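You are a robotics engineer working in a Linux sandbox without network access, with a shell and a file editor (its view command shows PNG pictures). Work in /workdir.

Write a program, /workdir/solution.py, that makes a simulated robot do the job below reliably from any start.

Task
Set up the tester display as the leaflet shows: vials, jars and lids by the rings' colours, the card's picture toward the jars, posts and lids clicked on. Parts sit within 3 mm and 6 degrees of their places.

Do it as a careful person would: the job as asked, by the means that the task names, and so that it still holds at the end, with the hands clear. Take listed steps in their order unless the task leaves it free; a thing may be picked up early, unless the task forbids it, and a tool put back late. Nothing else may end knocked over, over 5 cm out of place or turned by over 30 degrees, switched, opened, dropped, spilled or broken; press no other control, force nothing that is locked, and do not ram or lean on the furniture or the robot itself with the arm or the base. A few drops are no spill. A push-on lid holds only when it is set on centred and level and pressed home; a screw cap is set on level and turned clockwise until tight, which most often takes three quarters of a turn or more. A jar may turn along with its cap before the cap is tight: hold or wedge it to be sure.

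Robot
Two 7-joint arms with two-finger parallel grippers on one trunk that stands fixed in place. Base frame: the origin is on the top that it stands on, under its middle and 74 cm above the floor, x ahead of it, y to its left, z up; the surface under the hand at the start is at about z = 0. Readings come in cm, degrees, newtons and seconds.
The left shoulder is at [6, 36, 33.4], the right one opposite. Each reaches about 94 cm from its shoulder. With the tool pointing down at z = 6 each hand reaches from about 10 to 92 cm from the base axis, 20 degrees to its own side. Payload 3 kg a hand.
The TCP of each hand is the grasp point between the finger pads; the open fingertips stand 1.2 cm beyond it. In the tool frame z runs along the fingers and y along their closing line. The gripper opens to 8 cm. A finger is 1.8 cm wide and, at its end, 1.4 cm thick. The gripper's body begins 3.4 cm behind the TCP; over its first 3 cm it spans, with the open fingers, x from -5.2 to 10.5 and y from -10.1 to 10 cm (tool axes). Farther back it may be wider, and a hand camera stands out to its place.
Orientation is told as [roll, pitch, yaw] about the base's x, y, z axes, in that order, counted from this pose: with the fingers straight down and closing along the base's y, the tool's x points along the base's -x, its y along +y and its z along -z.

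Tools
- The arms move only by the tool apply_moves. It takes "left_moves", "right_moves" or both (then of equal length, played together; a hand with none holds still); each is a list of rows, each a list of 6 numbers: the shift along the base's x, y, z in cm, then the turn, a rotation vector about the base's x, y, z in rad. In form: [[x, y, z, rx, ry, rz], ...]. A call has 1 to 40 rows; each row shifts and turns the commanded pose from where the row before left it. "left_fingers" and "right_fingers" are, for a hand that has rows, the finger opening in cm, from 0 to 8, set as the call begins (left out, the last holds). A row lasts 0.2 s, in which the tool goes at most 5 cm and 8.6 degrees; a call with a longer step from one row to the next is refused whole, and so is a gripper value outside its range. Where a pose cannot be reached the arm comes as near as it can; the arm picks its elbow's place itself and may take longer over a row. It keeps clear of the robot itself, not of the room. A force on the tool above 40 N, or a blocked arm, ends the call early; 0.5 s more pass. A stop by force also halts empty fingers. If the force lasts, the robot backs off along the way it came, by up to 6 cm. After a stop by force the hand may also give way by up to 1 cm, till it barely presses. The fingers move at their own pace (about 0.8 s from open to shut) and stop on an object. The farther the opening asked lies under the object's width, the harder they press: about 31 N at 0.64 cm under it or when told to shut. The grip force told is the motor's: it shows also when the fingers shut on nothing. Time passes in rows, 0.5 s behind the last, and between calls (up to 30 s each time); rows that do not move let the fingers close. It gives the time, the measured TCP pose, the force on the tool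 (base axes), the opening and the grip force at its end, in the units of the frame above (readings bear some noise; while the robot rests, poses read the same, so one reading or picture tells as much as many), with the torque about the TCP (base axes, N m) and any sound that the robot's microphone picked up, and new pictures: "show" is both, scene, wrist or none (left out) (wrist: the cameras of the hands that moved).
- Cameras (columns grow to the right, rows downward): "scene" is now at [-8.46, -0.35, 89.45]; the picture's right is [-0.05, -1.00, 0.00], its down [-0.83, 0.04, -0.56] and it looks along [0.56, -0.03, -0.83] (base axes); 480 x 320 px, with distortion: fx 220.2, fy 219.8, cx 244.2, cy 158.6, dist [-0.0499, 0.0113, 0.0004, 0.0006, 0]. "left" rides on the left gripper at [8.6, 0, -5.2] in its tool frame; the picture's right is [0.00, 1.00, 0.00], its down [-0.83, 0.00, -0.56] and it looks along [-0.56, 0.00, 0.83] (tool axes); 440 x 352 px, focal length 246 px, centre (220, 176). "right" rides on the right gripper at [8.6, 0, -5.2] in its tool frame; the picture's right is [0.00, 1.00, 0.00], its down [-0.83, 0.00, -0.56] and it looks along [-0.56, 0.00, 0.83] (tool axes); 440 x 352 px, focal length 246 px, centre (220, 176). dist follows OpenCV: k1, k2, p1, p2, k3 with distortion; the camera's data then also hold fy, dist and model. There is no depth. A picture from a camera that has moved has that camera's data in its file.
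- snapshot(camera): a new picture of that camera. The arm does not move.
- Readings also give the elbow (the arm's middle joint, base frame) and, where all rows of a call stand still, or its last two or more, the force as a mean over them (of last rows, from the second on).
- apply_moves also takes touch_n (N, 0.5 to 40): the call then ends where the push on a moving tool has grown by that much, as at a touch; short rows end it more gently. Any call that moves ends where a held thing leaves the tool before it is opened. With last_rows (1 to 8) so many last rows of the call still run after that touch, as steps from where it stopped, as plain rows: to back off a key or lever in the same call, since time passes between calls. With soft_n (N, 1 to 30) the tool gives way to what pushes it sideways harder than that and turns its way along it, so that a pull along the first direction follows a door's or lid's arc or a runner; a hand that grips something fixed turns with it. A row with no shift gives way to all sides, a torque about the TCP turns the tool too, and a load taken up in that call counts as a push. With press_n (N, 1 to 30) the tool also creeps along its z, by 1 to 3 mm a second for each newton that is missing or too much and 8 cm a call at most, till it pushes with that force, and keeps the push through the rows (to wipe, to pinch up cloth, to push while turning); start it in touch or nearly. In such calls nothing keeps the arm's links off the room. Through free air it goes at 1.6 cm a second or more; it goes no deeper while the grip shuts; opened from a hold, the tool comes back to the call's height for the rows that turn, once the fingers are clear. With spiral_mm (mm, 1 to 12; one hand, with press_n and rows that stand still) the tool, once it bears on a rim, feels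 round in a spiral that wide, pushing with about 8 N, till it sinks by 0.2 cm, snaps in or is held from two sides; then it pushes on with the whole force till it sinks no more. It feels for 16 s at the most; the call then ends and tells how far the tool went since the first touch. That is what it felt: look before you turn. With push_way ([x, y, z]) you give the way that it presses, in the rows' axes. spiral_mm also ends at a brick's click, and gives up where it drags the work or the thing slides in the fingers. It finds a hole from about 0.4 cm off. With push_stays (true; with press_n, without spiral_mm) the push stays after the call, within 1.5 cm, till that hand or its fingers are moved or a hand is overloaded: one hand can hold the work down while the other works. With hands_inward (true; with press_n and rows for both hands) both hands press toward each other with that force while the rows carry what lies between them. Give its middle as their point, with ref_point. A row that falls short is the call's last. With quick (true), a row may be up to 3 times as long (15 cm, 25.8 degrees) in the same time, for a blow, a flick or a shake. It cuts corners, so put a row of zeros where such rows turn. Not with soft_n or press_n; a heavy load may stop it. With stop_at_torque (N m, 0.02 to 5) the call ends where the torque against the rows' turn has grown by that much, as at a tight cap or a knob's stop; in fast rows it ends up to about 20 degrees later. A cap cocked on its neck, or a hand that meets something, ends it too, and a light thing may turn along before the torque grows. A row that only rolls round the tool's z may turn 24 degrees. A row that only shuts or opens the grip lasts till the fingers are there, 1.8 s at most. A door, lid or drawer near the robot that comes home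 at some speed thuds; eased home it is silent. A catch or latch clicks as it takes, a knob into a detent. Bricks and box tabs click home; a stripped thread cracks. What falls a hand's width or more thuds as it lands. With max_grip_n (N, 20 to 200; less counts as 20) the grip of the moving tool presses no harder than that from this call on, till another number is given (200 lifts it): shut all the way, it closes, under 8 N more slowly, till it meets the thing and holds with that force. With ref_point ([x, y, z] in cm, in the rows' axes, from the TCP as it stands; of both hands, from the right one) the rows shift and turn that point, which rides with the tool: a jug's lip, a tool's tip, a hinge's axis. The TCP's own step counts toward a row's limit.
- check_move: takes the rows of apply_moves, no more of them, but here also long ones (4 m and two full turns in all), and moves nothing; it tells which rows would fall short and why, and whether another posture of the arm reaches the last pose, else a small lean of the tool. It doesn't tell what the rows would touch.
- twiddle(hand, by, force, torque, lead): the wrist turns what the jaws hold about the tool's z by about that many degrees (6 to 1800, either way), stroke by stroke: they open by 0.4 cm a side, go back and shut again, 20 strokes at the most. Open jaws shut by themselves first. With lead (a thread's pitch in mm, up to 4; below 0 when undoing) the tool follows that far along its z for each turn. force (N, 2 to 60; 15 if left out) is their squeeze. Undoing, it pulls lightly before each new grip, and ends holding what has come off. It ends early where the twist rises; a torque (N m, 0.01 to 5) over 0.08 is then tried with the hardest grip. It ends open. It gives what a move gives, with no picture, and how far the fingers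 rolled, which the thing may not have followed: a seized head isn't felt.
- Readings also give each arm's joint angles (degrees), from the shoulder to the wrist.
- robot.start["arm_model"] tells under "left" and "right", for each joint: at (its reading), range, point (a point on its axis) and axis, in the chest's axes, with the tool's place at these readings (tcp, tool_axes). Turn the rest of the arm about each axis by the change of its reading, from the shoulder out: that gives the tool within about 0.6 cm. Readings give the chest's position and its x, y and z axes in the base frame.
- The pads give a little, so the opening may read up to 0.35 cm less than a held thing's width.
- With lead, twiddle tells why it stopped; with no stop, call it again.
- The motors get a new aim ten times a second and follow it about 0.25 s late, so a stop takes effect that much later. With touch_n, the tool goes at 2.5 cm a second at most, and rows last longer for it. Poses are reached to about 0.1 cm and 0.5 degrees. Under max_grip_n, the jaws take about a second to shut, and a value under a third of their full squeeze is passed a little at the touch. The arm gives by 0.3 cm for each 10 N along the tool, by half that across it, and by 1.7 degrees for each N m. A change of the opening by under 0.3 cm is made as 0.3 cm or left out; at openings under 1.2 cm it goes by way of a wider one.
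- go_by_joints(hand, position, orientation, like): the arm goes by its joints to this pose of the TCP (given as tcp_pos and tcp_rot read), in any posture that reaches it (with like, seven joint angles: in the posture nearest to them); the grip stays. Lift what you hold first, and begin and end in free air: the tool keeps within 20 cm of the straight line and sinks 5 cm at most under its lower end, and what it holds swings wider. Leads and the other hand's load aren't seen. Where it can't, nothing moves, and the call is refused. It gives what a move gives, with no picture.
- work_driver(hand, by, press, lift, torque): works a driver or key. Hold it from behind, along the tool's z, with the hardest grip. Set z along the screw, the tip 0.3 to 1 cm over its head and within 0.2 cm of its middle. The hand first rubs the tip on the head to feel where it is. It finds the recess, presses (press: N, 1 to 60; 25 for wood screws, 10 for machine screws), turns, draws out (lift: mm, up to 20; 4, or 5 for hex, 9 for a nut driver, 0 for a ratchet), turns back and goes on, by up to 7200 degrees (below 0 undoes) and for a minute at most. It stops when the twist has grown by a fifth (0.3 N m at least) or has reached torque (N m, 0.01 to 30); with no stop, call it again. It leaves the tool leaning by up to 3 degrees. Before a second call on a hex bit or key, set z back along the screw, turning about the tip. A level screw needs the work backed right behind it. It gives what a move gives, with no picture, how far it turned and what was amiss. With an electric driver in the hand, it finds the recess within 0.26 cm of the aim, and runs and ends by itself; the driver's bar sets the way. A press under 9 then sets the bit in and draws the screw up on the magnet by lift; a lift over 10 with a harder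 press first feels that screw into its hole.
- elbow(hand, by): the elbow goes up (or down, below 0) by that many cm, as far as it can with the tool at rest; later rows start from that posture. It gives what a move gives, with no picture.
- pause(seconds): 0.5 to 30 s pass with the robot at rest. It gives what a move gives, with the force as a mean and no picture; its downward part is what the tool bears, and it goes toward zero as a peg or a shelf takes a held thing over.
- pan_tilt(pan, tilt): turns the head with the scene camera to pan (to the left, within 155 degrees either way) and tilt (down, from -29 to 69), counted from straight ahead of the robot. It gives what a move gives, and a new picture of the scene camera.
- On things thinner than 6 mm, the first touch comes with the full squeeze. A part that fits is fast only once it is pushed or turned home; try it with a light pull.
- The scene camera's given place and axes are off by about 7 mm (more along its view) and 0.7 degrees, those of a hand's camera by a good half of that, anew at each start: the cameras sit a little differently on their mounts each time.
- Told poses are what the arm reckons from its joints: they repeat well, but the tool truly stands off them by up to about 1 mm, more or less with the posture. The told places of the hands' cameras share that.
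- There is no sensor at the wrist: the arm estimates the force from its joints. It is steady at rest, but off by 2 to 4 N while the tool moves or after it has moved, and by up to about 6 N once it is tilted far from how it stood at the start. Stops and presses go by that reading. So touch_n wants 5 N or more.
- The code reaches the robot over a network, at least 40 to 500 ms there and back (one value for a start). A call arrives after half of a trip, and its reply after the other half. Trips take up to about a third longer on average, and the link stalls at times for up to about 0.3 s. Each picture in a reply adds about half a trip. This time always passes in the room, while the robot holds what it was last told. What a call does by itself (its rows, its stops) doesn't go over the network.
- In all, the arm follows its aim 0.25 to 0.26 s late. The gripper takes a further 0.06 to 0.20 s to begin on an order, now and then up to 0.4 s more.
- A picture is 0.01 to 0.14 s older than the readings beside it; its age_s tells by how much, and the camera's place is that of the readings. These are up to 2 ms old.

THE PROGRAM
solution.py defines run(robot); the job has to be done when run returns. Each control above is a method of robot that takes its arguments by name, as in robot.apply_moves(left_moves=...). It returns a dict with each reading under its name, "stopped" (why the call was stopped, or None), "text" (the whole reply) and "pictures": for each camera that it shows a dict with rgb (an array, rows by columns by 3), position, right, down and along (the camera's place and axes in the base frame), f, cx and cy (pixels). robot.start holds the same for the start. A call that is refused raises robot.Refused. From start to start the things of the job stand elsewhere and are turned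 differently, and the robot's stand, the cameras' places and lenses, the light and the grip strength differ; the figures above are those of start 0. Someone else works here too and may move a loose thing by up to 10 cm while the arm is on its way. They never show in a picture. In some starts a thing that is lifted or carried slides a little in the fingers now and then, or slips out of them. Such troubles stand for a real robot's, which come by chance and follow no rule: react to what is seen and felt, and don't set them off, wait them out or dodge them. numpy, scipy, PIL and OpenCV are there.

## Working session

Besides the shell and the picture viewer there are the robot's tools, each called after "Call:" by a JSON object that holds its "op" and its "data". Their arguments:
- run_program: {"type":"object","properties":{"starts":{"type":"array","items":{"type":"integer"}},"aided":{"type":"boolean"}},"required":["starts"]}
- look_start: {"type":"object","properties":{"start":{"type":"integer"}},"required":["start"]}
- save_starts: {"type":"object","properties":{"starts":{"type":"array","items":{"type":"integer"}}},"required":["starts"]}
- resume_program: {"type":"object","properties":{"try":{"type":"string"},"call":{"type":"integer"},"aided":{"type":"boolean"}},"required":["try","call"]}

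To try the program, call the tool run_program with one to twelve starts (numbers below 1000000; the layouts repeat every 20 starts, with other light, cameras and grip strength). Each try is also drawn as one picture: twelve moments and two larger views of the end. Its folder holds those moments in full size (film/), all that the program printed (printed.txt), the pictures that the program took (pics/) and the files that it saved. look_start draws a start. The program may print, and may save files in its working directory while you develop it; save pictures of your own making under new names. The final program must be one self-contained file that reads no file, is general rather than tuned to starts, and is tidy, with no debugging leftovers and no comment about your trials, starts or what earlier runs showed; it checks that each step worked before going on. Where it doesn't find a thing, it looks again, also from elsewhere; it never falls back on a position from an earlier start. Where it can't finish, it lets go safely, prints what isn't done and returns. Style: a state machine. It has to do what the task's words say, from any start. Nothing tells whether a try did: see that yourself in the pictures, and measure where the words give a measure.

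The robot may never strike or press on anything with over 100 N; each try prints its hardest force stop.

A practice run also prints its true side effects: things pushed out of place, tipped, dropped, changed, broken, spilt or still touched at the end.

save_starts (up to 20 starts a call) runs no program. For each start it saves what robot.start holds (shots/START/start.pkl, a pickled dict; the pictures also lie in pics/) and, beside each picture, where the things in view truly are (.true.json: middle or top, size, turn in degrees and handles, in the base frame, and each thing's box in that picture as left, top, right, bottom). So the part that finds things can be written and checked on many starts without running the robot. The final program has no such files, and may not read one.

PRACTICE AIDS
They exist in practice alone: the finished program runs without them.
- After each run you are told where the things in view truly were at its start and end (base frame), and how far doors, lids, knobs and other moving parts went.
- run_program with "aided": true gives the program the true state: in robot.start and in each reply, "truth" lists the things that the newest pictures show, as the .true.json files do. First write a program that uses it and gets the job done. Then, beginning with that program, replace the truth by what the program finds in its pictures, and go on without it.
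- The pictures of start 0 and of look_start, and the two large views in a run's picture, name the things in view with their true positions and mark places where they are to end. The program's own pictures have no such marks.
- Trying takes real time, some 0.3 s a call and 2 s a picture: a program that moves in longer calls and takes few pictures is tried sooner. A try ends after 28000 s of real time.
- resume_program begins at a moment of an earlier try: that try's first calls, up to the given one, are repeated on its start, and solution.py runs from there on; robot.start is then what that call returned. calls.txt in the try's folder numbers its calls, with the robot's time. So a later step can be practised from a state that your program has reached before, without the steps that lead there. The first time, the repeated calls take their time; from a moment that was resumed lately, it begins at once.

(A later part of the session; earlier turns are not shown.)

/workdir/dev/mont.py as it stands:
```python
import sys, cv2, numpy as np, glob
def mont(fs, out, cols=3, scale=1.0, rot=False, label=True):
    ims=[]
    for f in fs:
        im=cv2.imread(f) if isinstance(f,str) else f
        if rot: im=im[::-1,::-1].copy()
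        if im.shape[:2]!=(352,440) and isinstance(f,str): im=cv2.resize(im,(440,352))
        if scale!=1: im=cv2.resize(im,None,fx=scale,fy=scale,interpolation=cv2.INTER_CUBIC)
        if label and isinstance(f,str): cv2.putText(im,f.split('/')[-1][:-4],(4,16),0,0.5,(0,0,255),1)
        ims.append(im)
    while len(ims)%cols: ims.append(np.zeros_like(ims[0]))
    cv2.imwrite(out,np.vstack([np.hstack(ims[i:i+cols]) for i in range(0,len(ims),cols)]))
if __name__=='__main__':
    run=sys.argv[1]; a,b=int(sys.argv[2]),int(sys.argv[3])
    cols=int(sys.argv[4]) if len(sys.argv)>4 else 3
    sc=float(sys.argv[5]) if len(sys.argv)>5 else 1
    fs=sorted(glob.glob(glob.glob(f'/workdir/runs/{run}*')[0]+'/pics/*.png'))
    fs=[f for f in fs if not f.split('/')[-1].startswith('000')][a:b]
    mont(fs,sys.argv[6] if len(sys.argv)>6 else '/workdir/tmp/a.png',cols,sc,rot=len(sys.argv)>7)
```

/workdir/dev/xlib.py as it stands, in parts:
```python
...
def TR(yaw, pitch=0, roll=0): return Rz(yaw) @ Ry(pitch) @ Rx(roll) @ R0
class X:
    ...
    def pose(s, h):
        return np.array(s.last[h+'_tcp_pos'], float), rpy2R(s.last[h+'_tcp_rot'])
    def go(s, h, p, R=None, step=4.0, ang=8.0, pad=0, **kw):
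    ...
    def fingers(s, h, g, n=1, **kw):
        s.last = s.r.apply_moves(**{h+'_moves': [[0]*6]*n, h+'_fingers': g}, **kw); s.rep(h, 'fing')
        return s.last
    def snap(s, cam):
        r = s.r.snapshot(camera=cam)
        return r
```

Call:
{"op": "run_program", "data": {"starts": [0], "aided": true}}

```text
start 0: the program ran to its end; ended at 64 s after 49 calls; force stops 0; side effects: none; picture: runs/004_start0/film.png
truly, at the start (base frame, cm): display plinth middle [55.2, -2.2, 1.3], turned -70.0 degrees; display riser middle [48.0, -27.7, 2.6], turned 134.0 degrees; header card middle [36.2, -32.5, 4.8], turned 90.0 degrees; pink serum vial middle [67.5, -27.8, 3.2], turned 174.0 degrees; pink cream jar middle [68.4, 22.5, 1.6], turned -172.0 degrees; teal serum vial middle [58.1, -44.6, 3.8], turned -179.0 degrees; teal cream jar middle [61.7, 28.4, 2.2], turned -111.0 degrees; orange serum vial middle [67.3, -22.2, 1.1], turned 96.0 degrees; orange cream jar middle [52.0, 20.5, 2.2], turned 90.0 degrees; purple serum vial middle [67.0, -34.3, 3.2], turned -44.0 degrees; purple cream jar middle [52.0, 27.7, 2.2], turned 90.0 degrees; card post middle [41.0, 35.5, 4.6], turned 90.0 degrees; card post middle [52.0, 35.5, 4.6], turned 90.0 degrees; pink jar lid middle [38.0, 27.7, 1.3], turned 90.0 degrees; teal jar lid middle [38.0, 20.5, 1.3], turned 90.0 degrees; orange jar lid middle [45.0, 27.7, 1.3], turned 90.0 degrees
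truly, at the end (base frame, cm): display plinth middle [55.2, -2.2, 1.3], turned -70.0 degrees; display riser middle [48.0, -27.7, 2.6], turned 134.0 degrees; header card middle [36.2, -32.5, 4.8], turned 90.0 degrees; pink serum vial middle [67.5, -27.8, 3.2], turned 174.0 degrees; pink cream jar middle [68.4, 22.5, 1.6], turned -172.0 degrees; teal serum vial middle [58.1, -44.6, 3.8], turned -179.0 degrees; teal cream jar middle [61.7, 28.4, 2.2], turned -111.0 degrees; orange serum vial middle [67.3, -22.2, 1.1], turned 96.0 degrees; orange cream jar middle [52.0, 20.5, 2.2], turned 90.0 degrees; purple serum vial middle [67.0, -34.3, 3.2], turned -44.0 degrees; purple cream jar middle [52.0, 27.7, 2.2], turned 90.0 degrees; card post middle [41.0, 35.5, 4.6], turned 90.0 degrees; card post middle [52.0, 35.5, 4.6], turned 90.0 degrees; pink jar lid middle [38.0, 27.7, 1.3], turned 90.0 degrees; teal jar lid middle [38.0, 20.5, 1.3], turned 90.0 degrees; orange jar lid middle [45.0, 27.7, 1.3], turned 90.0 degrees
 {}
 t 34.1 right [36.18, -31.7, 15.06] [0.0, 0.1, 89.9] F [0.1, 0.3, 0.3] T [-0.19, -0.19, -0.04] gap 8.02 0.0 J [-2.4, -21.2, 13.6, 172.8, 10.1, 28.2, -88.5] STOP None {}
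 t 36.5 right [50.06, -20.04, 24.9] [-0.2, 0.0, 20.1] F [-0.8, 0.2, 0.7] T [0.0, -0.33, -0.01] gap 8.02 0.0 J [-12.5, -8.2, 32.3, 139.9, 5.6, 47.3, -4.4] STOP None {}
 t 38.3 right [46.93, -28.68, 13.74] [-0.2, -0.2, 44.2] F [0.6, 1.2, -0.8] T [-0.19, 0.02, 0.0] gap 8.02 0.0 J [-15.2, -0.3, 25.4, 153.7, 0.3, 26.3, -34.3] STOP None {}
 t 40.2 right [55.02, -19.98, 25.01] [0.0, 0.2, 19.8] F [0.0, 0.3, -0.4] T [-0.22, -0.03, 0.05] gap 8.02 0.1 J [-11.0, 0.6, 29.1, 130.8, -0.4, 48.9, -1.5] STOP None {}
 t 42.1 right [66.02, -27.98, 11.8] [0.2, -0.3, 0.1] F [0.0, 0.9, -0.2] T [-0.13, -0.05, -0.08] gap 8.02 0.1 J [-12.4, 28.7, 20.4, 115.1, -15.3, 38.4, 17.7] STOP None {}
 t 43.9 right [55.03, -20.0, 25.05] [0.0, 0.3, 19.9] F [0.6, 0.5, 0.5] T [0.03, -0.22, -0.08] gap 8.02 0.0 J [-13.8, 0.6, 31.9, 130.7, -0.5, 49.0, -1.5] STOP None {}
 t 46.5 right [58.74, 6.24, 8.95] [0.1, 0.0, 19.9] F [0.6, 0.6, 0.1] T [-0.08, -0.1, 0.07] gap 8.02 0.1 J [15.1, 44.1, 27.1, 96.2, -26.0, 46.0, 34.0] STOP None {}
 t 48.3 right [63.68, -7.78, 9.02] [0.1, -0.1, 20.1] F [-0.9, 1.0, 0.1] T [-0.09, -0.18, -0.05] gap 8.02 0.2 J [1.0, 39.0, 26.8, 105.2, -25.2, 41.7, 21.7] STOP None {}
 t 50.2 right [50.79, -3.74, 9.02] [0.1, -0.2, 20.1] F [-0.3, 1.4, -0.6] T [-0.09, -0.06, 0.13] gap 8.02 0.1 J [5.3, 27.4, 29.1, 125.8, -24.8, 32.1, 32.8] STOP None {}
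 t 52.0 right [54.92, -19.98, 24.97] [-0.2, 0.1, 20.0] F [1.4, 0.4, -0.9] T [-0.13, 0.14, -0.08] gap 8.02 0.1 J [-15.2, 0.5, 33.4, 131.1, -0.6, 48.6, -1.4] STOP None {}
 t 54.0 left [51.16, 35.53, 14.87] [0.0, 0.0, 0.0] F [0.2, 0.4, 1.3] T [-0.14, 0.04, 0.11] gap 8.02 0.1 J [0.6, 2.9, 0.0, 146.7, -0.1, 30.4, 0.6] STOP None {}
 t 57.1 left [49.94, 35.02, 24.93] [0.2, -0.3, -90.0] F [-1.4, 0.6, 0.4] T [-0.11, -0.04, -0.07] gap 8.02 0.1 J [4.9, -12.0, -3.7, 145.4, -0.7, 46.3, -88.3] STOP None {}
 t 58.7 left [51.95, 36.48, 14.9] [-0.2, 0.2, -89.9] F [0.5, -0.3, 0.0] T [0.02, 0.06, 0.24] gap 8.02 0.0 J [4.1, 4.0, -4.6, 145.1, 0.2, 31.1, -90.5] STOP None {}
 t 61.7 left [50.11, 24.88, 25.07] [0.1, -0.2, 0.2] F [-1.0, 0.2, -0.9] T [-0.1, -0.05, -0.12] gap 8.02 0.1 J [8.4, -9.5, 5.8, 142.5, 1.2, 46.8, 13.5] STOP None {}
 t 63.5 left [46.97, 22.01, 10.81] [0.1, 0.1, -0.4] F [0.2, -0.8, 0.7] T [0.03, -0.01, 0.18] gap 8.02 0.0 J [10.4, 7.1, 8.0, 150.1, -2.6, 22.9, 20.3] STOP None {}
```

```bash
cd /workdir; python3 dev/mont.py 004 0 9 3 1.3 tmp/a.png rot;  python3 dev/mont.py 004 9 19 3 1.2 tmp/b.png
```

```text
(no output)
```

View /workdir/tmp/a.png

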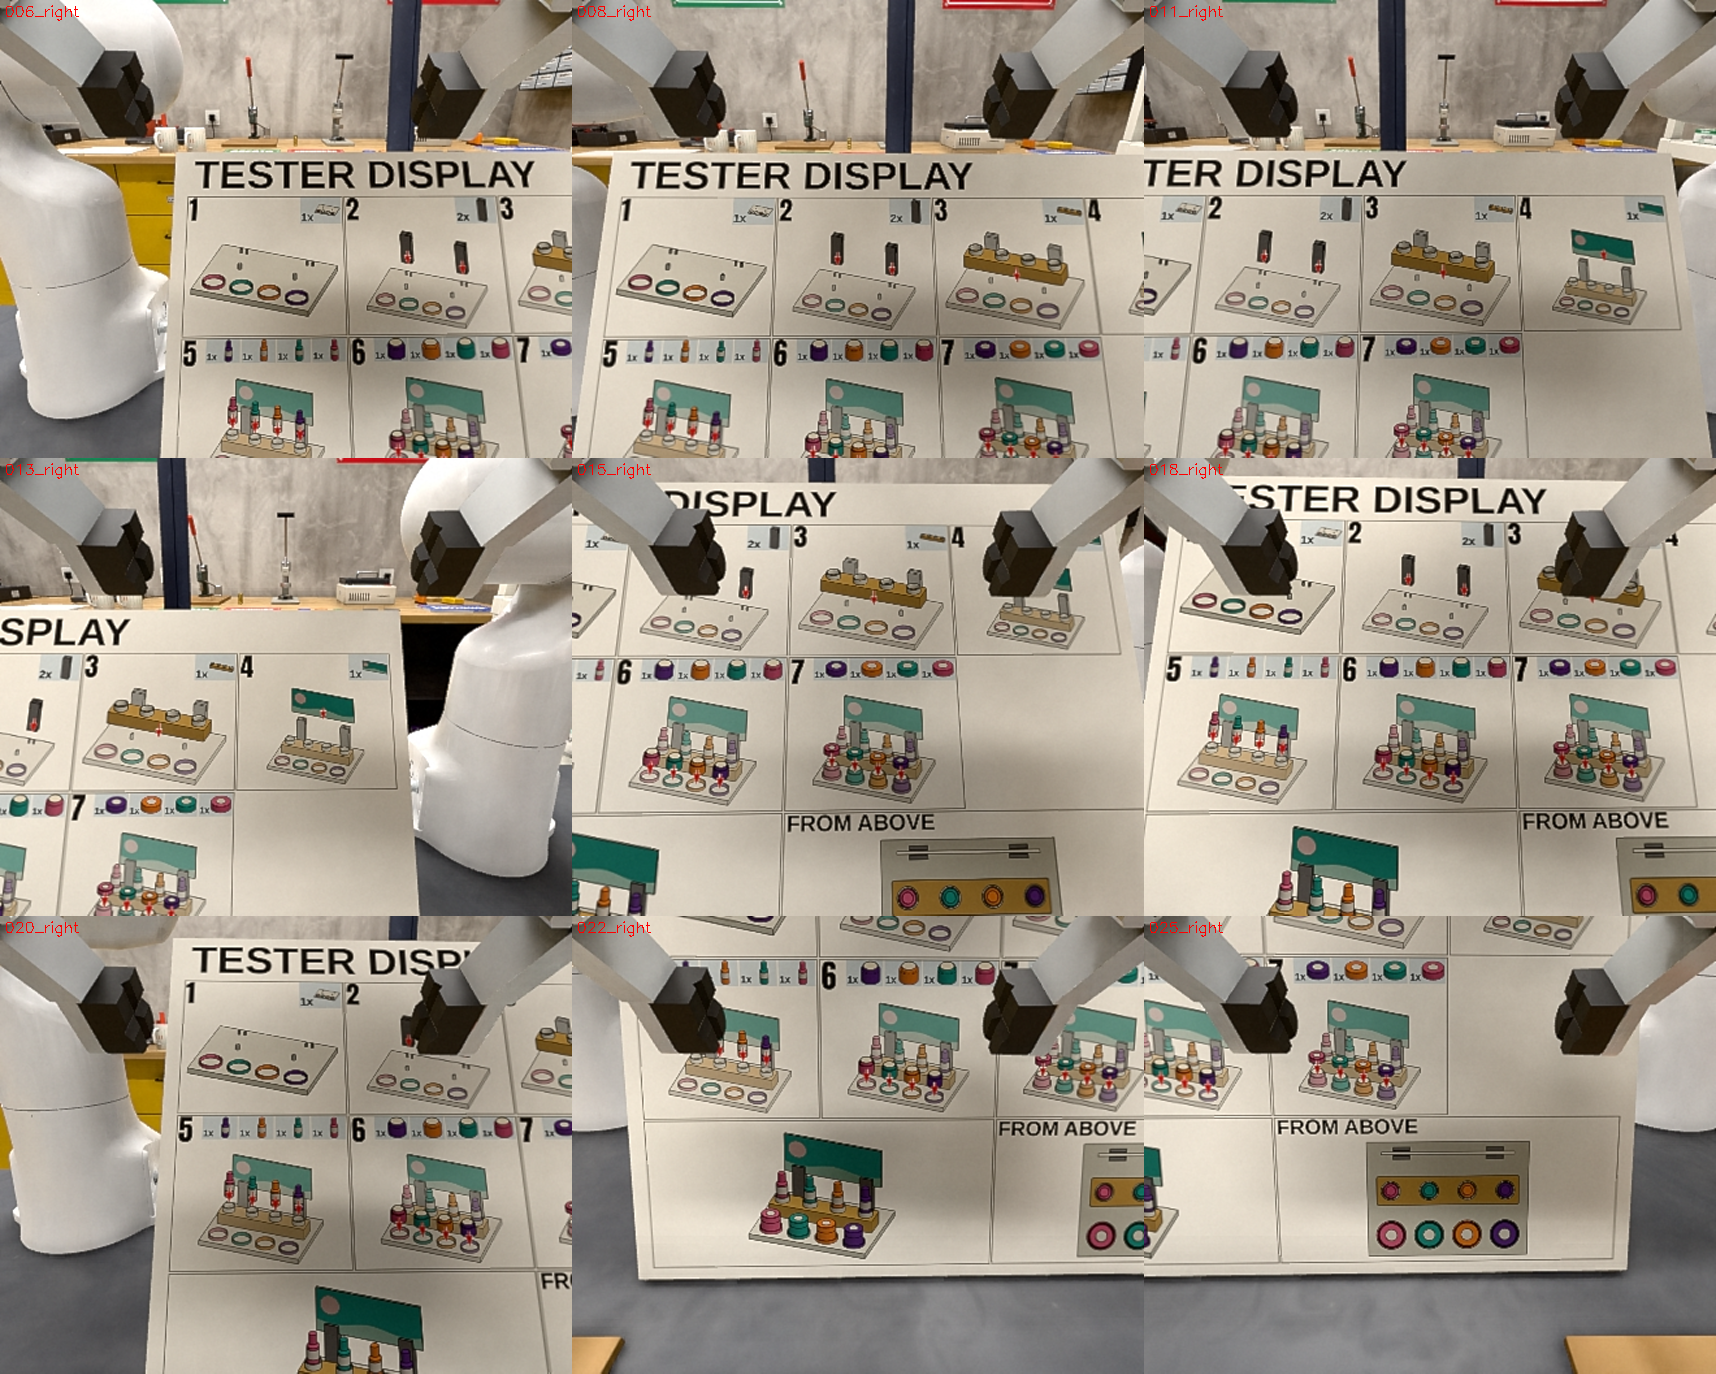

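View /workdir/tmp/b.png

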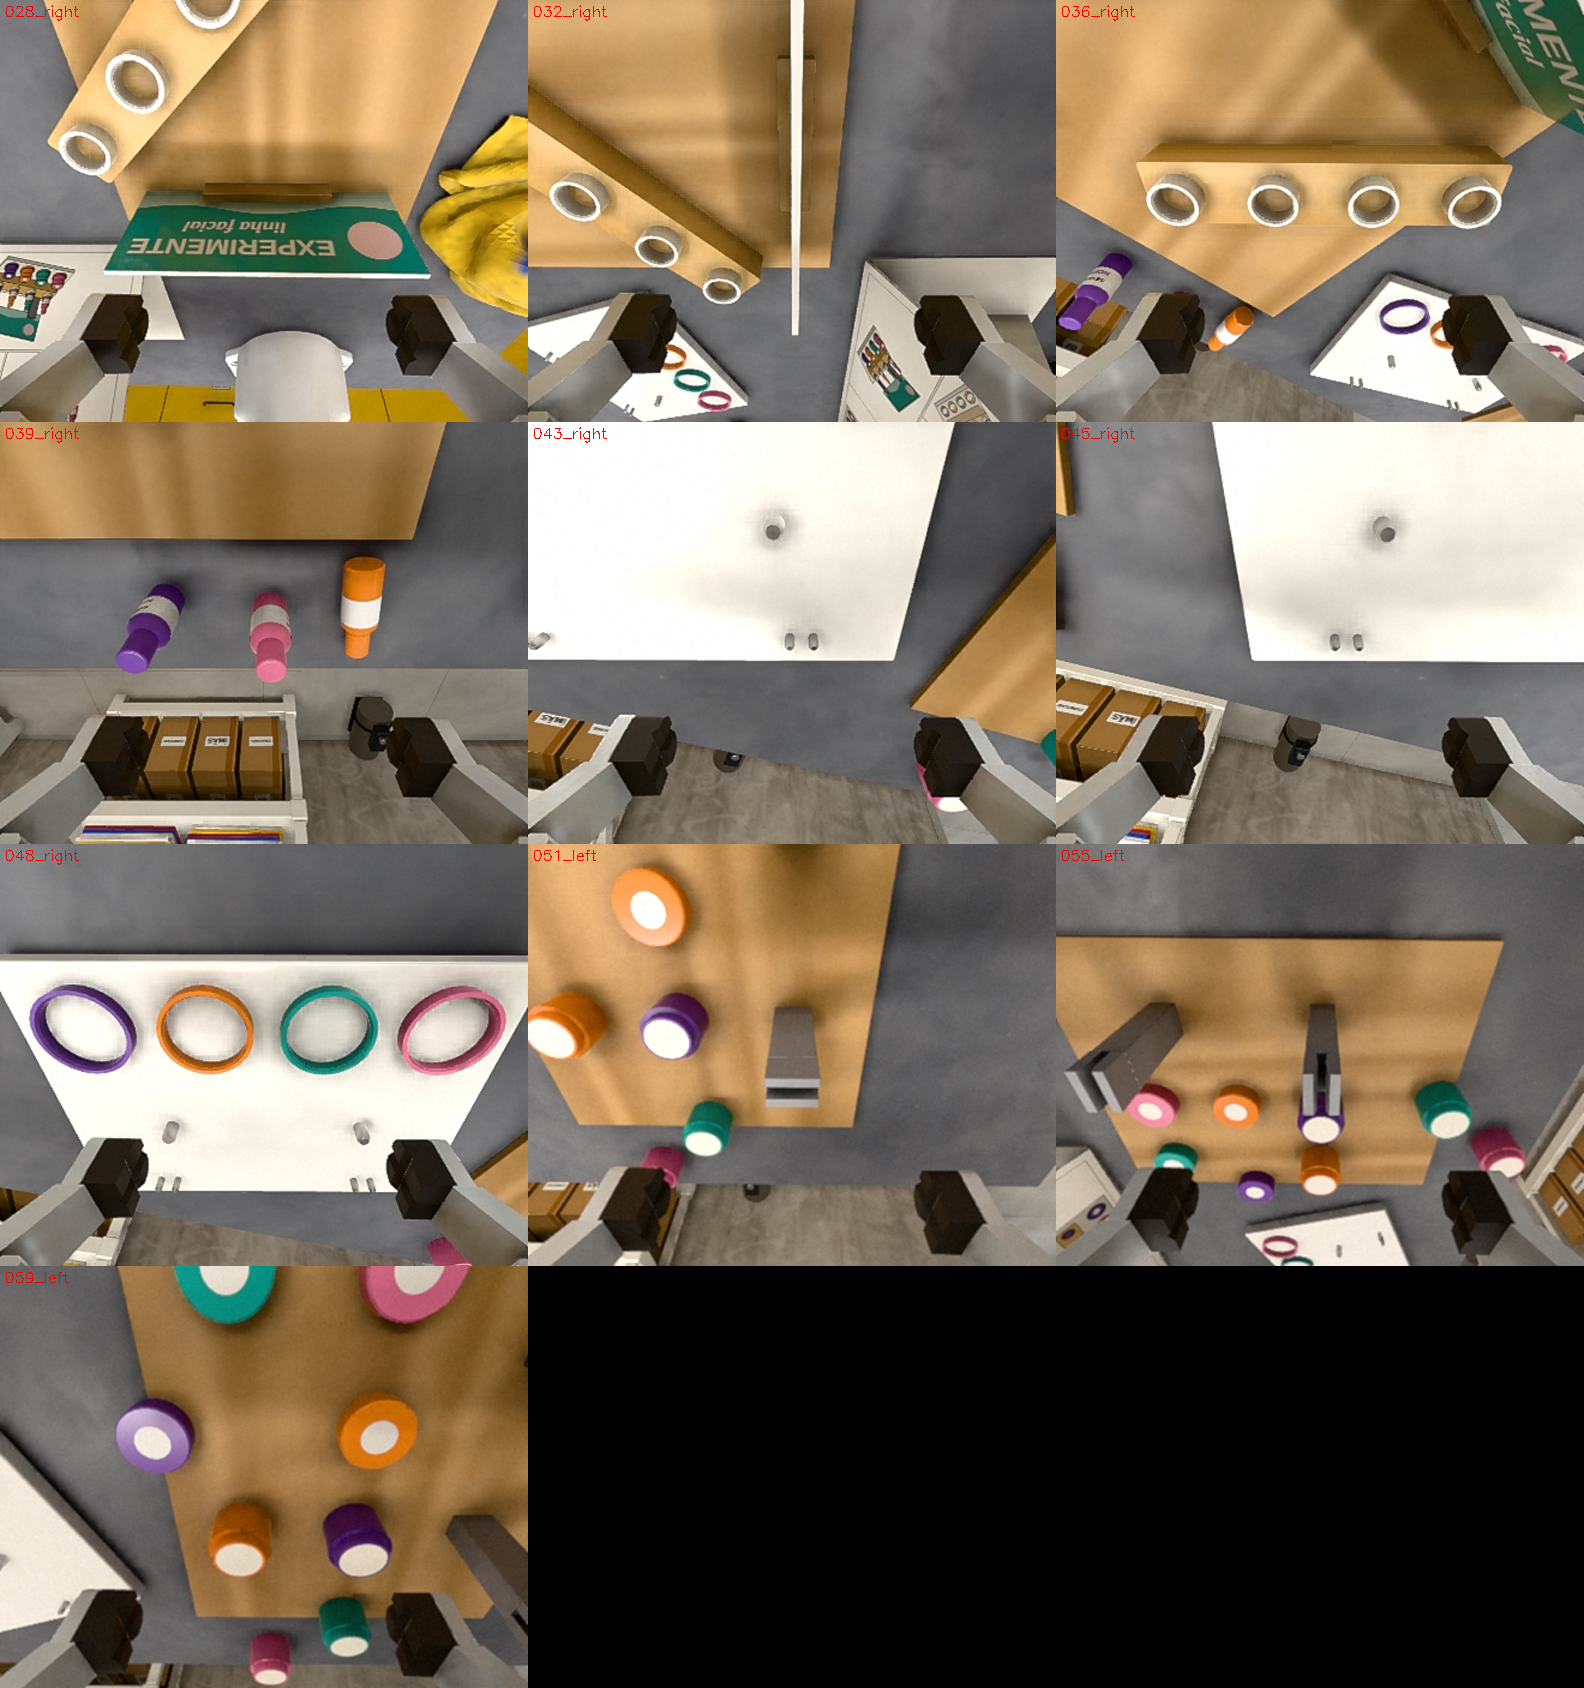

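```bash
cd /workdir; cat > dev/e3.py <<'EOF'
CAM = np.array([8.6, 0, -5.2]); ALONG = np.array([-0.5608, 0, 0.828])
def aim(x, h, target, dist, R, **kw):
    p = np.array(target, float) - R @ ALONG * dist - R @ CAM
    x.go(h, p, R, pad=2, **kw)
    r = x.snap(h)
    x.log.append((r['pictures'][h], x.pose('left'), x.last['left_finger_gap']))
def run(robot):
    x = X(robot); x.log = []
    P = np.array([55, 12, 25.])
    x.go('left', P, TR(0))
    x.go('right', [55, -25, 28], TR(90))
    R = TR(90, -55.9)
    T = P + [0, 0, 4]
    aim(x, 'right', T, 30, R)
    x.go('left', P, TR(-90), pad=2)
    aim(x, 'right', T, 30, R)
    x.fingers('left', 3.8)
    aim(x, 'right', T, 30, R)
    aim(x, 'right', P + [0, 0, 1], 19, R)
    x.fingers('left', 0)
    aim(x, 'right', P + [0, 0, 1], 19, R)
    aim(x, 'right', T, 30, R)
    x.go('left', P, TR(0), pad=2)
    aim(x, 'right', P + [0, 0, 1], 24, R)
    aim(x, 'right', P + [0, 0, 12], 36, R)
    x.go('left', P + [0, 0, 4], TR(-90, -88), pad=2)
    aim(x, 'right', T, 28, R)
    pickle.dump(x.log, open('log.pkl', 'wb'))
EOF
cat dev/xlib.py dev/e3.py > solution.py
```

```text
(no output)
```

Call:
{"op": "run_program", "data": {"starts": [0], "aided": true}}

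```text
start 0: the program ran to its end; ended at 34 s after 25 calls; force stops 0; side effects: none; picture: runs/005_start0/film.png
truly, at the start (base frame, cm): display plinth middle [55.2, -2.2, 1.3], turned -70.0 degrees; display riser middle [48.0, -27.7, 2.6], turned 134.0 degrees; header card middle [36.2, -32.5, 4.8], turned 90.0 degrees; pink serum vial middle [67.5, -27.8, 3.2], turned 174.0 degrees; pink cream jar middle [68.4, 22.5, 1.6], turned -172.0 degrees; teal serum vial middle [58.1, -44.6, 3.8], turned -179.0 degrees; teal cream jar middle [61.7, 28.4, 2.2], turned -111.0 degrees; orange serum vial middle [67.3, -22.2, 1.1], turned 96.0 degrees; orange cream jar middle [52.0, 20.5, 2.2], turned 90.0 degrees; purple serum vial middle [67.0, -34.3, 3.2], turned -44.0 degrees; purple cream jar middle [52.0, 27.7, 2.2], turned 90.0 degrees; card post middle [41.0, 35.5, 4.6], turned 90.0 degrees; card post middle [52.0, 35.5, 4.6], turned 90.0 degrees; pink jar lid middle [38.0, 27.7, 1.3], turned 90.0 degrees; teal jar lid middle [38.0, 20.5, 1.3], turned 90.0 degrees; orange jar lid middle [45.0, 27.7, 1.3], turned 90.0 degrees
truly, at the end (base frame, cm): display plinth middle [55.2, -2.2, 1.3], turned -70.0 degrees; display riser middle [48.0, -27.7, 2.6], turned 134.0 degrees; header card middle [36.2, -32.5, 4.8], turned 90.0 degrees; pink serum vial middle [67.5, -27.8, 3.2], turned 174.0 degrees; pink cream jar middle [68.4, 22.5, 1.6], turned -172.0 degrees; teal serum vial middle [58.1, -44.6, 3.8], turned -179.0 degrees; teal cream jar middle [61.7, 28.4, 2.2], turned -111.0 degrees; orange serum vial middle [67.3, -22.2, 1.1], turned 96.0 degrees; orange cream jar middle [52.0, 20.5, 2.2], turned 90.0 degrees; purple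 serum vial middle [67.0, -34.3, 3.2], turned -44.0 degrees; purple cream jar middle [52.0, 27.7, 2.2], turned 90.0 degrees; card post middle [41.0, 35.5, 4.6], turned 90.0 degrees; card post middle [52.0, 35.5, 4.6], turned 90.0 degrees; pink jar lid middle [38.0, 27.7, 1.3], turned 90.0 degrees; teal jar lid middle [38.0, 20.5, 1.3], turned 90.0 degrees; orange jar lid middle [45.0, 27.7, 1.3], turned 90.0 degrees
[-0.3, -0.1, 90.1] F [-0.5, 1.0, 0.8] T [-0.03, -0.2, -0.09] gap 8.02 0.1 J [7.1, -4.3, 5.4, 131.7, 0.6, 52.2, -77.9] STOP None {}
 t 7.8 right [55.0, -8.83, 33.17] [0.8, -55.8, 89.5] F [-0.4, 1.6, 0.9] T [-0.2, -0.25, -0.11] gap 8.02 0.1 J [12.9, -1.0, 3.6, 128.9, 69.2, 58.4, -116.4] STOP None {}
 t 11.5 left [55.03, 12.07, 25.07] [-0.1, 0.1, -90.0] F [-0.9, -0.3, -0.3] T [-0.01, -0.06, 0.07] gap 8.02 0.0 J [9.8, 5.5, 16.4, 124.7, -2.0, 50.2, -62.5] STOP None {}
 t 12.6 right [55.0, -8.91, 33.25] [-0.1, -55.8, 90.2] F [0.2, 1.7, 1.1] T [-0.21, -0.07, -0.23] gap 8.02 0.0 J [12.9, -1.3, 3.6, 129.1, 69.2, 58.2, -116.8] STOP None {}
fing t 14.7 left [55.02, 11.96, 25.04] [-0.1, 0.1, -90.0] F [-0.8, 0.8, 0.2] T [-0.1, -0.01, 0.08] gap 3.8 0.1 J [9.9, 5.5, 16.5, 124.6, -2.1, 50.2, -62.4] STOP None {}
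 t 15.8 right [55.03, -8.82, 33.16] [-0.1, -55.8, 90.2] F [0.0, 2.0, 1.0] T [-0.26, -0.18, -0.21] gap 8.02 0.0 J [12.9, -1.2, 3.6, 129.1, 69.3, 58.0, -116.9] STOP None {}
 t 17.5 right [54.95, 2.15, 30.17] [0.0, -56.3, 89.8] F [-0.5, 2.8, 0.2] T [-0.16, -0.35, 0.06] gap 8.02 0.0 J [19.6, 8.0, 10.4, 122.7, 76.8, 46.4, -116.3] STOP None {}
fing t 18.8 left [55.03, 11.99, 25.03] [-0.1, 0.1, -89.9] F [-0.9, 0.1, 0.7] T [0.01, 0.01, 0.1] gap 0.0 24.2 J [9.9, 5.5, 16.5, 124.7, -2.1, 50.2, -62.4] STOP None {}
 t 19.9 right [55.02, 2.12, 30.19] [0.0, -55.8, 89.7] F [-0.3, 2.7, -0.1] T [-0.18, -0.23, 0.05] gap 8.02 0.0 J [19.6, 8.0, 10.3, 122.5, 76.1, 46.2, -115.6] STOP None {}
 t 21.6 right [54.97, -8.89, 33.18] [0.1, -55.8, 90.2] F [-0.6, 2.8, 0.9] T [-0.35, -0.28, -0.17] gap 8.02 0.1 J [12.4, -1.2, 4.1, 129.0, 69.2, 58.2, -116.8] STOP None {}
 t 25.1 left [54.99, 11.99, 25.0] [0.0, 0.0, 0.0] F [-0.1, 0.4, 0.5] T [0.01, 0.02, -0.04] gap 0.0 24.1 J [13.9, 5.3, 12.4, 124.9, -1.6, 49.9, 27.2] STOP None {}
 t 26.4 right [54.99, -2.82, 30.25] [0.0, -55.8, 90.2] F [0.2, 1.7, -0.1] T [-0.04, -0.15, -0.21] gap 8.02 0.0 J [16.2, 4.6, 8.0, 126.3, 74.2, 51.2, -118.0] STOP None {}
 t 28.5 right [54.96, -14.88, 41.21] [0.0, -55.8, 90.0] F [-0.5, 2.6, 0.5] T [-0.16, -0.14, -0.24] gap 8.02 0.2 J [8.1, -8.9, -0.2, 126.6, 61.5, 68.8, -109.8] STOP None {}
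 t 32.6 left [55.04, 12.03, 29.09] [-5.3, -88.1, -84.9] F [0.0, 1.5, 0.2] T [0.17, 0.03, -0.05] gap 0.0 24.3 J [5.3, 11.6, -0.8, 131.7, 92.4, 86.0, -143.2] STOP None {}
 t 34.1 right [55.01, -6.85, 33.15] [0.0, -55.8, 90.1] F [-0.5, 2.3, 0.7] T [-0.38, -0.35, -0.24] gap 8.02 0.0 J [13.5, -0.2, 5.5, 128.1, 70.4, 56.2, -116.0] STOP None {}
```

```bash
cd /workdir; python3 dev/mont.py 005 0 9 3 1.3 tmp/a.png rot
```

```text
(no output)
```

View /workdir/tmp/a.png

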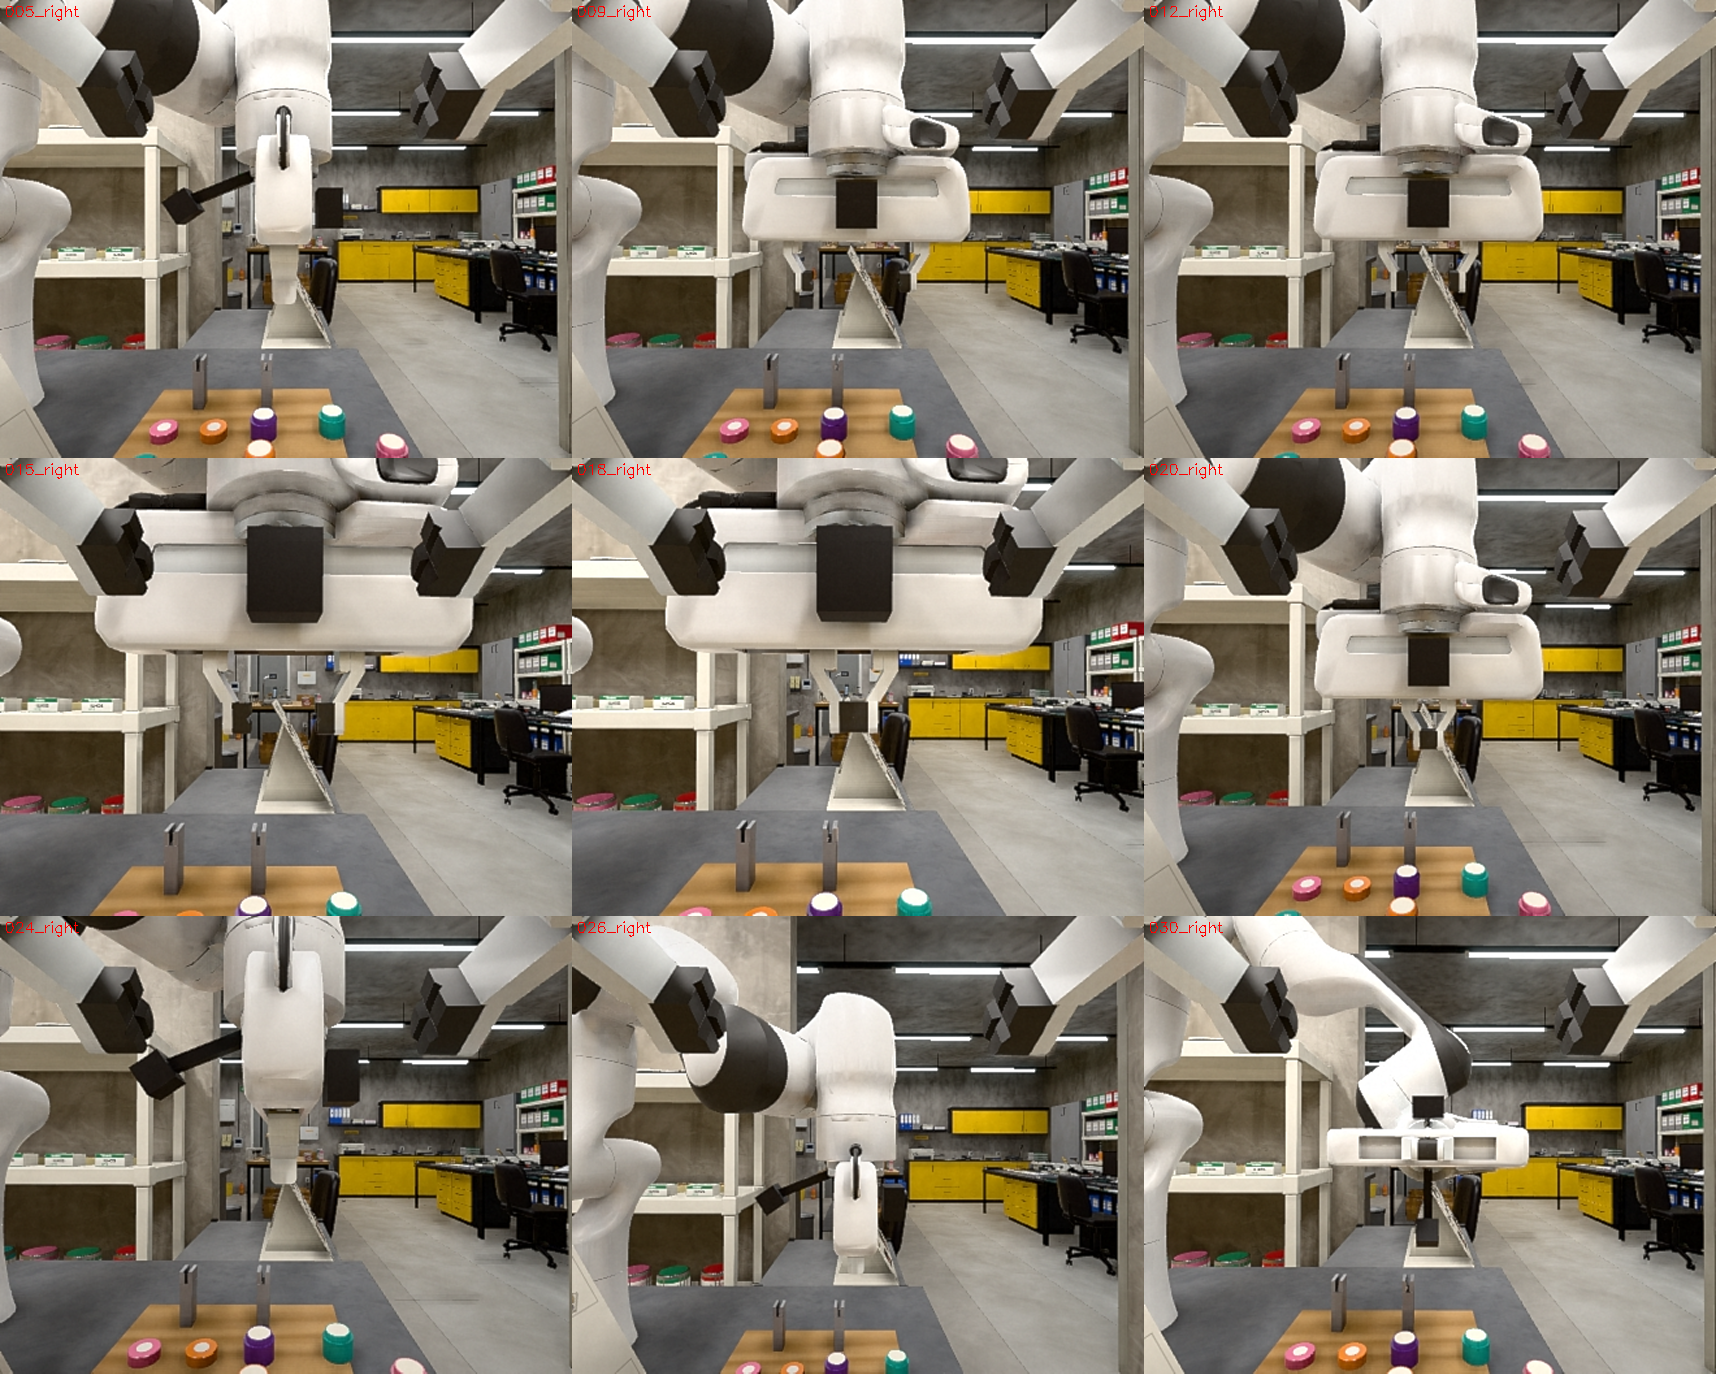

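```bash
cd /workdir; cat >> dev/xlib.py <<'EOF'
CAM = np.array([8.6, 0, -5.2]); ALONG = np.array([-0.5608, 0, 0.828])
def TL(yaw, lean=0): return TR(yaw, -lean)
LOG = []
def shot(x, h, tag):
    r = x.snap(h)
    LOG.append(dict(tag=tag, cam=h, pic=r['pictures'][h], left=x.pose('left'), right=x.pose('right'), gap=x.last.get(h+'_finger_gap')))
    pickle.dump(LOG, open('log.pkl', 'wb'))
def aim(x, h, target, dist, R, tag='', **kw):
    p = np.array(target, float) - R @ ALONG * dist - R @ CAM
    x.go(h, p, R, pad=2, **kw)
    shot(x, h, tag)
EOF
cat > dev/e4.py <<'EOF'
def run(robot):
    x = X(robot); t0 = time.time()
    x.go('left', [50, 42, 30], TR(0))
    P = [55.2, -2.2, 1.5]
    for yaw, lean, d in [(-50, 0, 26), (20, 0, 22), (20, -30, 25), (20, 28, 28), (100, 0, 26), (170, -10, 26), (110, 25, 30)]:
        aim(x, 'right', P, d, TL(yaw, lean), 'plinth')
    x.go('right', [52, -20, 22], TL(60))
    for yaw, lean, d in [(130, 0, 24), (44, -20, 22), (44, 20, 26), (-40, 0, 24)]:
        aim(x, 'right', [48, -27.7, 4], d, TL(yaw, lean), 'riser')
    for yaw, lean, d in [(-30, 0, 20), (30, 25, 24), (100, 0, 20)]:
        aim(x, 'right', [67, -29, 3], d, TL(yaw, lean), 'vial')
    x.go('right', [55, -30, 24], TL(150))
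    for yaw, lean, d in [(180, 15, 28), (130, 0, 26)]:
        aim(x, 'right', [36.2, -32.5, 5], d, TL(yaw, lean), 'card')
    x.go('right', [52, -32, 26], TL(90))
    for yaw, lean, d in [(50, 0, 24), (-50, 0, 22), (-150, -10, 26), (-70, 25, 30)]:
        aim(x, 'left', P, d, TL(yaw, lean), 'plinth')
    x.go('left', [50, 25, 22], TL(-90))
    for yaw, lean, d in [(-90, 0, 18), (-170, 0, 20), (-90, 30, 24), (0, -25, 20)]:
        aim(x, 'left', [52, 35.5, 5], d, TL(yaw, lean), 'post')
    x.go('left', [50, 25, 22], TL(0))
    for yaw, lean, d in [(0, 0, 20), (70, 25, 26), (-60, -10, 20)]:
        aim(x, 'left', [48, 24, 2], d, TL(yaw, lean), 'jar')
    print('real time', time.time() - t0)
    # undersides
    x.go('left', [52, 35.5, 16], TL(-90), fingers=4)
    x.go('left', [52, 35.5, 7.2], step=2); shot(x, 'left', 'pregrip')
    x.fingers('left', 0); shot(x, 'left', 'grip')
    x.go('left', [52, 35.5, 22]); x.go('left', [55, 14, 28], TL(-90, 70), pad=2)
    aim(x, 'right', np.array([55, 14, 28]) + TL(-90, 70) @ [0, 0, 6.6], 15, TL(90, 56), 'under')
    x.go('right', [55, -20, 28], TL(90, 0))
    x.go('left', [52, 35.5, 22], TL(-90)); x.go('left', [52, 35.5, 7.3], step=2); x.fingers('left', 5.5); x.go('left', [52, 35.5, 18])
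    x.go('left', [38, 20.5, 16], TL(0)); x.go('left', [38, 20.5, 2.0], step=2); shot(x, 'left', 'pregrip')
    x.fingers('left', 0); shot(x, 'left', 'grip')
    x.go('left', [38, 20.5, 18]); x.go('left', [55, 14, 28], TL(-90, 70), pad=2)
    aim(x, 'right', np.array([55, 14, 28]), 17, TL(90, 56), 'under')
    x.go('right', [55, -20, 28], TL(90, 0))
    x.go('right', [48, -27.7, 16], TL(134), fingers=7); x.go('right', [48, -27.7, 3.6], step=2); shot(x, 'right', 'pregrip')
    x.fingers('right', 0); shot(x, 'right', 'grip')
    x.go('right', [48, -27.7, 16], pad=3); shot(x, 'right', 'grip')
    x.go('left', [55, 28, 28], TL(-90, 0))
    x.go('right', [55, -14, 28], TL(90, 60), pad=2)
    aim(x, 'left', np.array([55, -12, 27]), 24, TL(-90, 56), 'under')
    print('real time', time.time() - t0)
EOF
cat dev/xlib.py dev/e4.py > solution.py
```

```text
(no output)
```

Call:
{"op": "run_program", "data": {"starts": [0], "aided": true}}

```text
start 0: the program ran to its end; ended at 144 s after 95 calls; force stops 0; side effects: tester riser is still touched; tester lid teal is still touched; picture: runs/006_start0/film.png
truly, at the start (base frame, cm): display plinth middle [55.2, -2.2, 1.3], turned -70.0 degrees; display riser middle [48.0, -27.7, 2.6], turned 134.0 degrees; header card middle [36.2, -32.5, 4.8], turned 90.0 degrees; pink serum vial middle [67.5, -27.8, 3.2], turned 174.0 degrees; pink cream jar middle [68.4, 22.5, 1.6], turned -172.0 degrees; teal serum vial middle [58.1, -44.6, 3.8], turned -179.0 degrees; teal cream jar middle [61.7, 28.4, 2.2], turned -111.0 degrees; orange serum vial middle [67.3, -22.2, 1.1], turned 96.0 degrees; orange cream jar middle [52.0, 20.5, 2.2], turned 90.0 degrees; purple serum vial middle [67.0, -34.3,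 3.2], turned -44.0 degrees; purple cream jar middle [52.0, 27.7, 2.2], turned 90.0 degrees; card post middle [41.0, 35.5, 4.6], turned 90.0 degrees; card post middle [52.0, 35.5, 4.6], turned 90.0 degrees; pink jar lid middle [38.0, 27.7, 1.3], turned 90.0 degrees; teal jar lid middle [38.0, 20.5, 1.3], turned 90.0 degrees; orange jar lid middle [45.0, 27.7, 1.3], turned 90.0 degrees
truly, at the end (base frame, cm): display plinth middle [55.2, -2.2, 1.3], turned -70.0 degrees; display riser middle [55.0, -13.1, 27.4], turned 90.0 degrees; header card middle [36.2, -32.5, 4.8], turned 90.0 degrees; pink serum vial middle [67.5, -27.8, 3.2], turned 174.0 degrees; pink cream jar middle [68.4, 22.5, 1.6], turned -172.0 degrees; teal serum vial middle [58.1, -44.6, 3.8], turned -179.0 degrees; teal cream jar middle [61.7, 28.4, 2.2], turned -111.0 degrees; orange serum vial middle [67.3, -22.2, 1.1], turned 96.0 degrees; orange cream jar middle [52.0, 20.5, 2.2], turned 90.0 degrees; purple serum vial middle [67.0, -34.3, 3.2], turned -44.0 degrees; purple cream jar middle [52.0, 27.7, 2.2], turned 90.0 degrees; card post middle [41.0, 35.5, 4.6], turned 90.0 degrees; card post middle [52.0, 35.5, 4.6], turned 90.0 degrees; pink jar lid middle [38.0, 27.7, 1.3], turned 90.0 degrees; teal jar lid middle [55.0, 2.3, 30.7], turned 1.0 degrees; orange jar lid middle [45.0, 27.7, 1.3], turned 90.0 degrees
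.4, 106.7, 144.6, -2.7, 35.7, -87.2] STOP None {}
 t 114.8 left [37.9, 20.54, 15.96] [-0.1, -0.2, -0.1] F [0.9, 0.4, 0.4] T [0.05, 0.13, 0.17] gap 5.51 0.0 J [-118.6, 17.0, 139.6, 163.6, -21.4, 31.1, 40.8] STOP None {}
 t 116.9 left [38.04, 20.34, 2.06] [0.1, -0.4, -0.4] F [0.0, 0.8, 0.3] T [-0.11, 0.04, 0.11] gap 5.51 0.0 J [-120.4, -21.2, 159.7, 155.5, 58.5, 8.1, -18.1] STOP None {}
fing t 118.0 left [38.04, 20.35, 2.03] [0.1, -0.4, -0.4] F [-0.1, 0.8, 1.2] T [-0.11, 0.03, 0.1] gap 3.72 31.4 J [-120.5, -21.3, 159.8, 155.5, 58.6, 8.1, -18.1] STOP None {}
 t 120.2 left [37.98, 20.61, 18.03] [-0.2, -0.2, -0.1] F [0.0, -0.9, -1.4] T [0.16, 0.07, -0.1] gap 3.72 30.8 J [-106.0, 27.0, 125.2, 161.8, -35.2, 39.9, 50.5] STOP None {}
 t 123.9 left [55.02, 13.99, 27.98] [0.1, -70.1, -89.7] F [-0.8, 2.1, -1.0] T [-0.1, 0.04, -0.01] gap 3.72 30.6 J [-76.0, 91.2, 86.6, 137.3, -39.1, 33.2, -59.6] STOP None {}
 t 126.3 right [54.89, 6.2, 32.16] [-0.3, -55.7, 90.0] F [-1.2, 2.2, 0.2] T [-0.19, -0.25, -0.27] gap 8.02 0.0 J [-42.2, 57.4, 84.6, 123.9, -22.9, 18.1, -48.5] STOP None {}
 t 128.4 right [55.07, -19.98, 28.04] [0.3, -0.4, 90.2] F [-0.5, 0.9, 0.1] T [0.11, -0.23, 0.01] gap 8.02 0.0 J [-72.5, 28.1, 95.8, 127.1, -32.1, 60.3, -48.9] STOP None {}
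 t 130.1 right [47.97, -27.73, 15.98] [-0.4, 0.4, 134.2] F [-0.5, -0.1, 1.2] T [-0.05, -0.04, -0.04] gap 6.99 0.0 J [-84.1, 39.1, 90.5, 146.9, -56.4, 49.3, -83.7] STOP None {}
 t 132.1 right [48.0, -27.69, 3.64] [-0.2, 0.3, 134.0] F [0.8, 0.5, 0.5] T [0.0, -0.14, 0.25] gap 6.99 0.0 J [-59.6, 43.8, 59.0, 142.2, -75.4, 37.8, -71.9] STOP None {}
fing t 133.9 right [47.98, -27.73, 3.65] [-0.1, 0.3, 134.0] F [0.0, -0.1, -0.5] T [0.06, -0.3, 0.02] gap 4.37 31.0 J [-60.2, 44.4, 59.6, 142.1, -75.8, 38.6, -71.8] STOP None {}
 t 136.0 right [48.0, -27.7, 16.01] [-0.2, 0.3, 134.0] F [-0.6, 1.8, -2.3] T [-0.03, -0.19, -0.04] gap 4.37 31.6 J [-83.9, 37.2, 90.4, 146.9, -54.5, 48.2, -84.6] STOP None {}
 t 138.4 left [55.04, 28.05, 28.0] [-0.4, 0.0, -90.3] F [-0.1, -0.7, 0.0] T [0.0, -0.1, 0.0] gap 3.72 30.9 J [-82.6, 41.9, 100.2, 129.2, -44.9, 68.1, -48.5] STOP None {}
 t 141.4 right [55.03, -14.04, 27.97] [-0.2, -59.8, 90.3] F [-1.2, 2.7, -0.6] T [-0.26, -0.33, -0.24] gap 4.37 30.6 J [-74.8, 69.2, 88.7, 137.9, -19.6, 30.1, -68.8] STOP None {}
 t 143.8 left [55.01, 2.89, 31.12] [-0.1, -55.8, -89.5] F [-0.3, 1.8, 0.4] T [0.01, 0.2, -0.05] gap 3.72 31.1 J [-57.8, 68.6, 89.3, 130.6, -36.5, 26.3, -45.2] STOP None {}
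real time 138.23128581047058
```

```bash
cd /workdir; grep -E "real time|fing" runs/006*/printed.txt | cut -c1-200; ls runs/006*/pics/*.png | wc -l; python3 dev/mont.py 006 27 37 4 1 tmp/a.png
```

```text
real time 70.19037199020386
fing t 94.1 left [52.03, 35.46, 7.16] [-0.3, 0.2, -90.0] F [-0.3, 1.2, 0.7] T [-0.1, 0.09, 0.12] gap 1.79 30.9 J [-131.5, -23.5, 138.1, 142.0, 38.1, 25.3, -116.4] STOP None {}
fing t 110.7 left [52.0, 35.5, 7.27] [0.1, 0.2, -90.0] F [0.1, 0.5, 0.6] T [-0.03, 0.14, 0.01] gap 5.51 0.1 J [-130.2, -23.7, 136.9, 142.2, 39.6, 25.2, -117.5] STOP None {}
fing t 118.0 left [38.04, 20.35, 2.03] [0.1, -0.4, -0.4] F [-0.1, 0.8, 1.2] T [-0.11, 0.03, 0.1] gap 3.72 31.4 J [-120.5, -21.3, 159.8, 155.5, 58.6, 8.1, -18.1] STOP None {}
fing t 133.9 right [47.98, -27.73, 3.65] [-0.1, 0.3, 134.0] F [0.0, -0.1, -0.5] T [0.06, -0.3, 0.02] gap 4.37 31.0 J [-60.2, 44.4, 59.6, 142.1, -75.8, 38.6, -71.8] STOP None {}
real time 138.23128581047058
40
```

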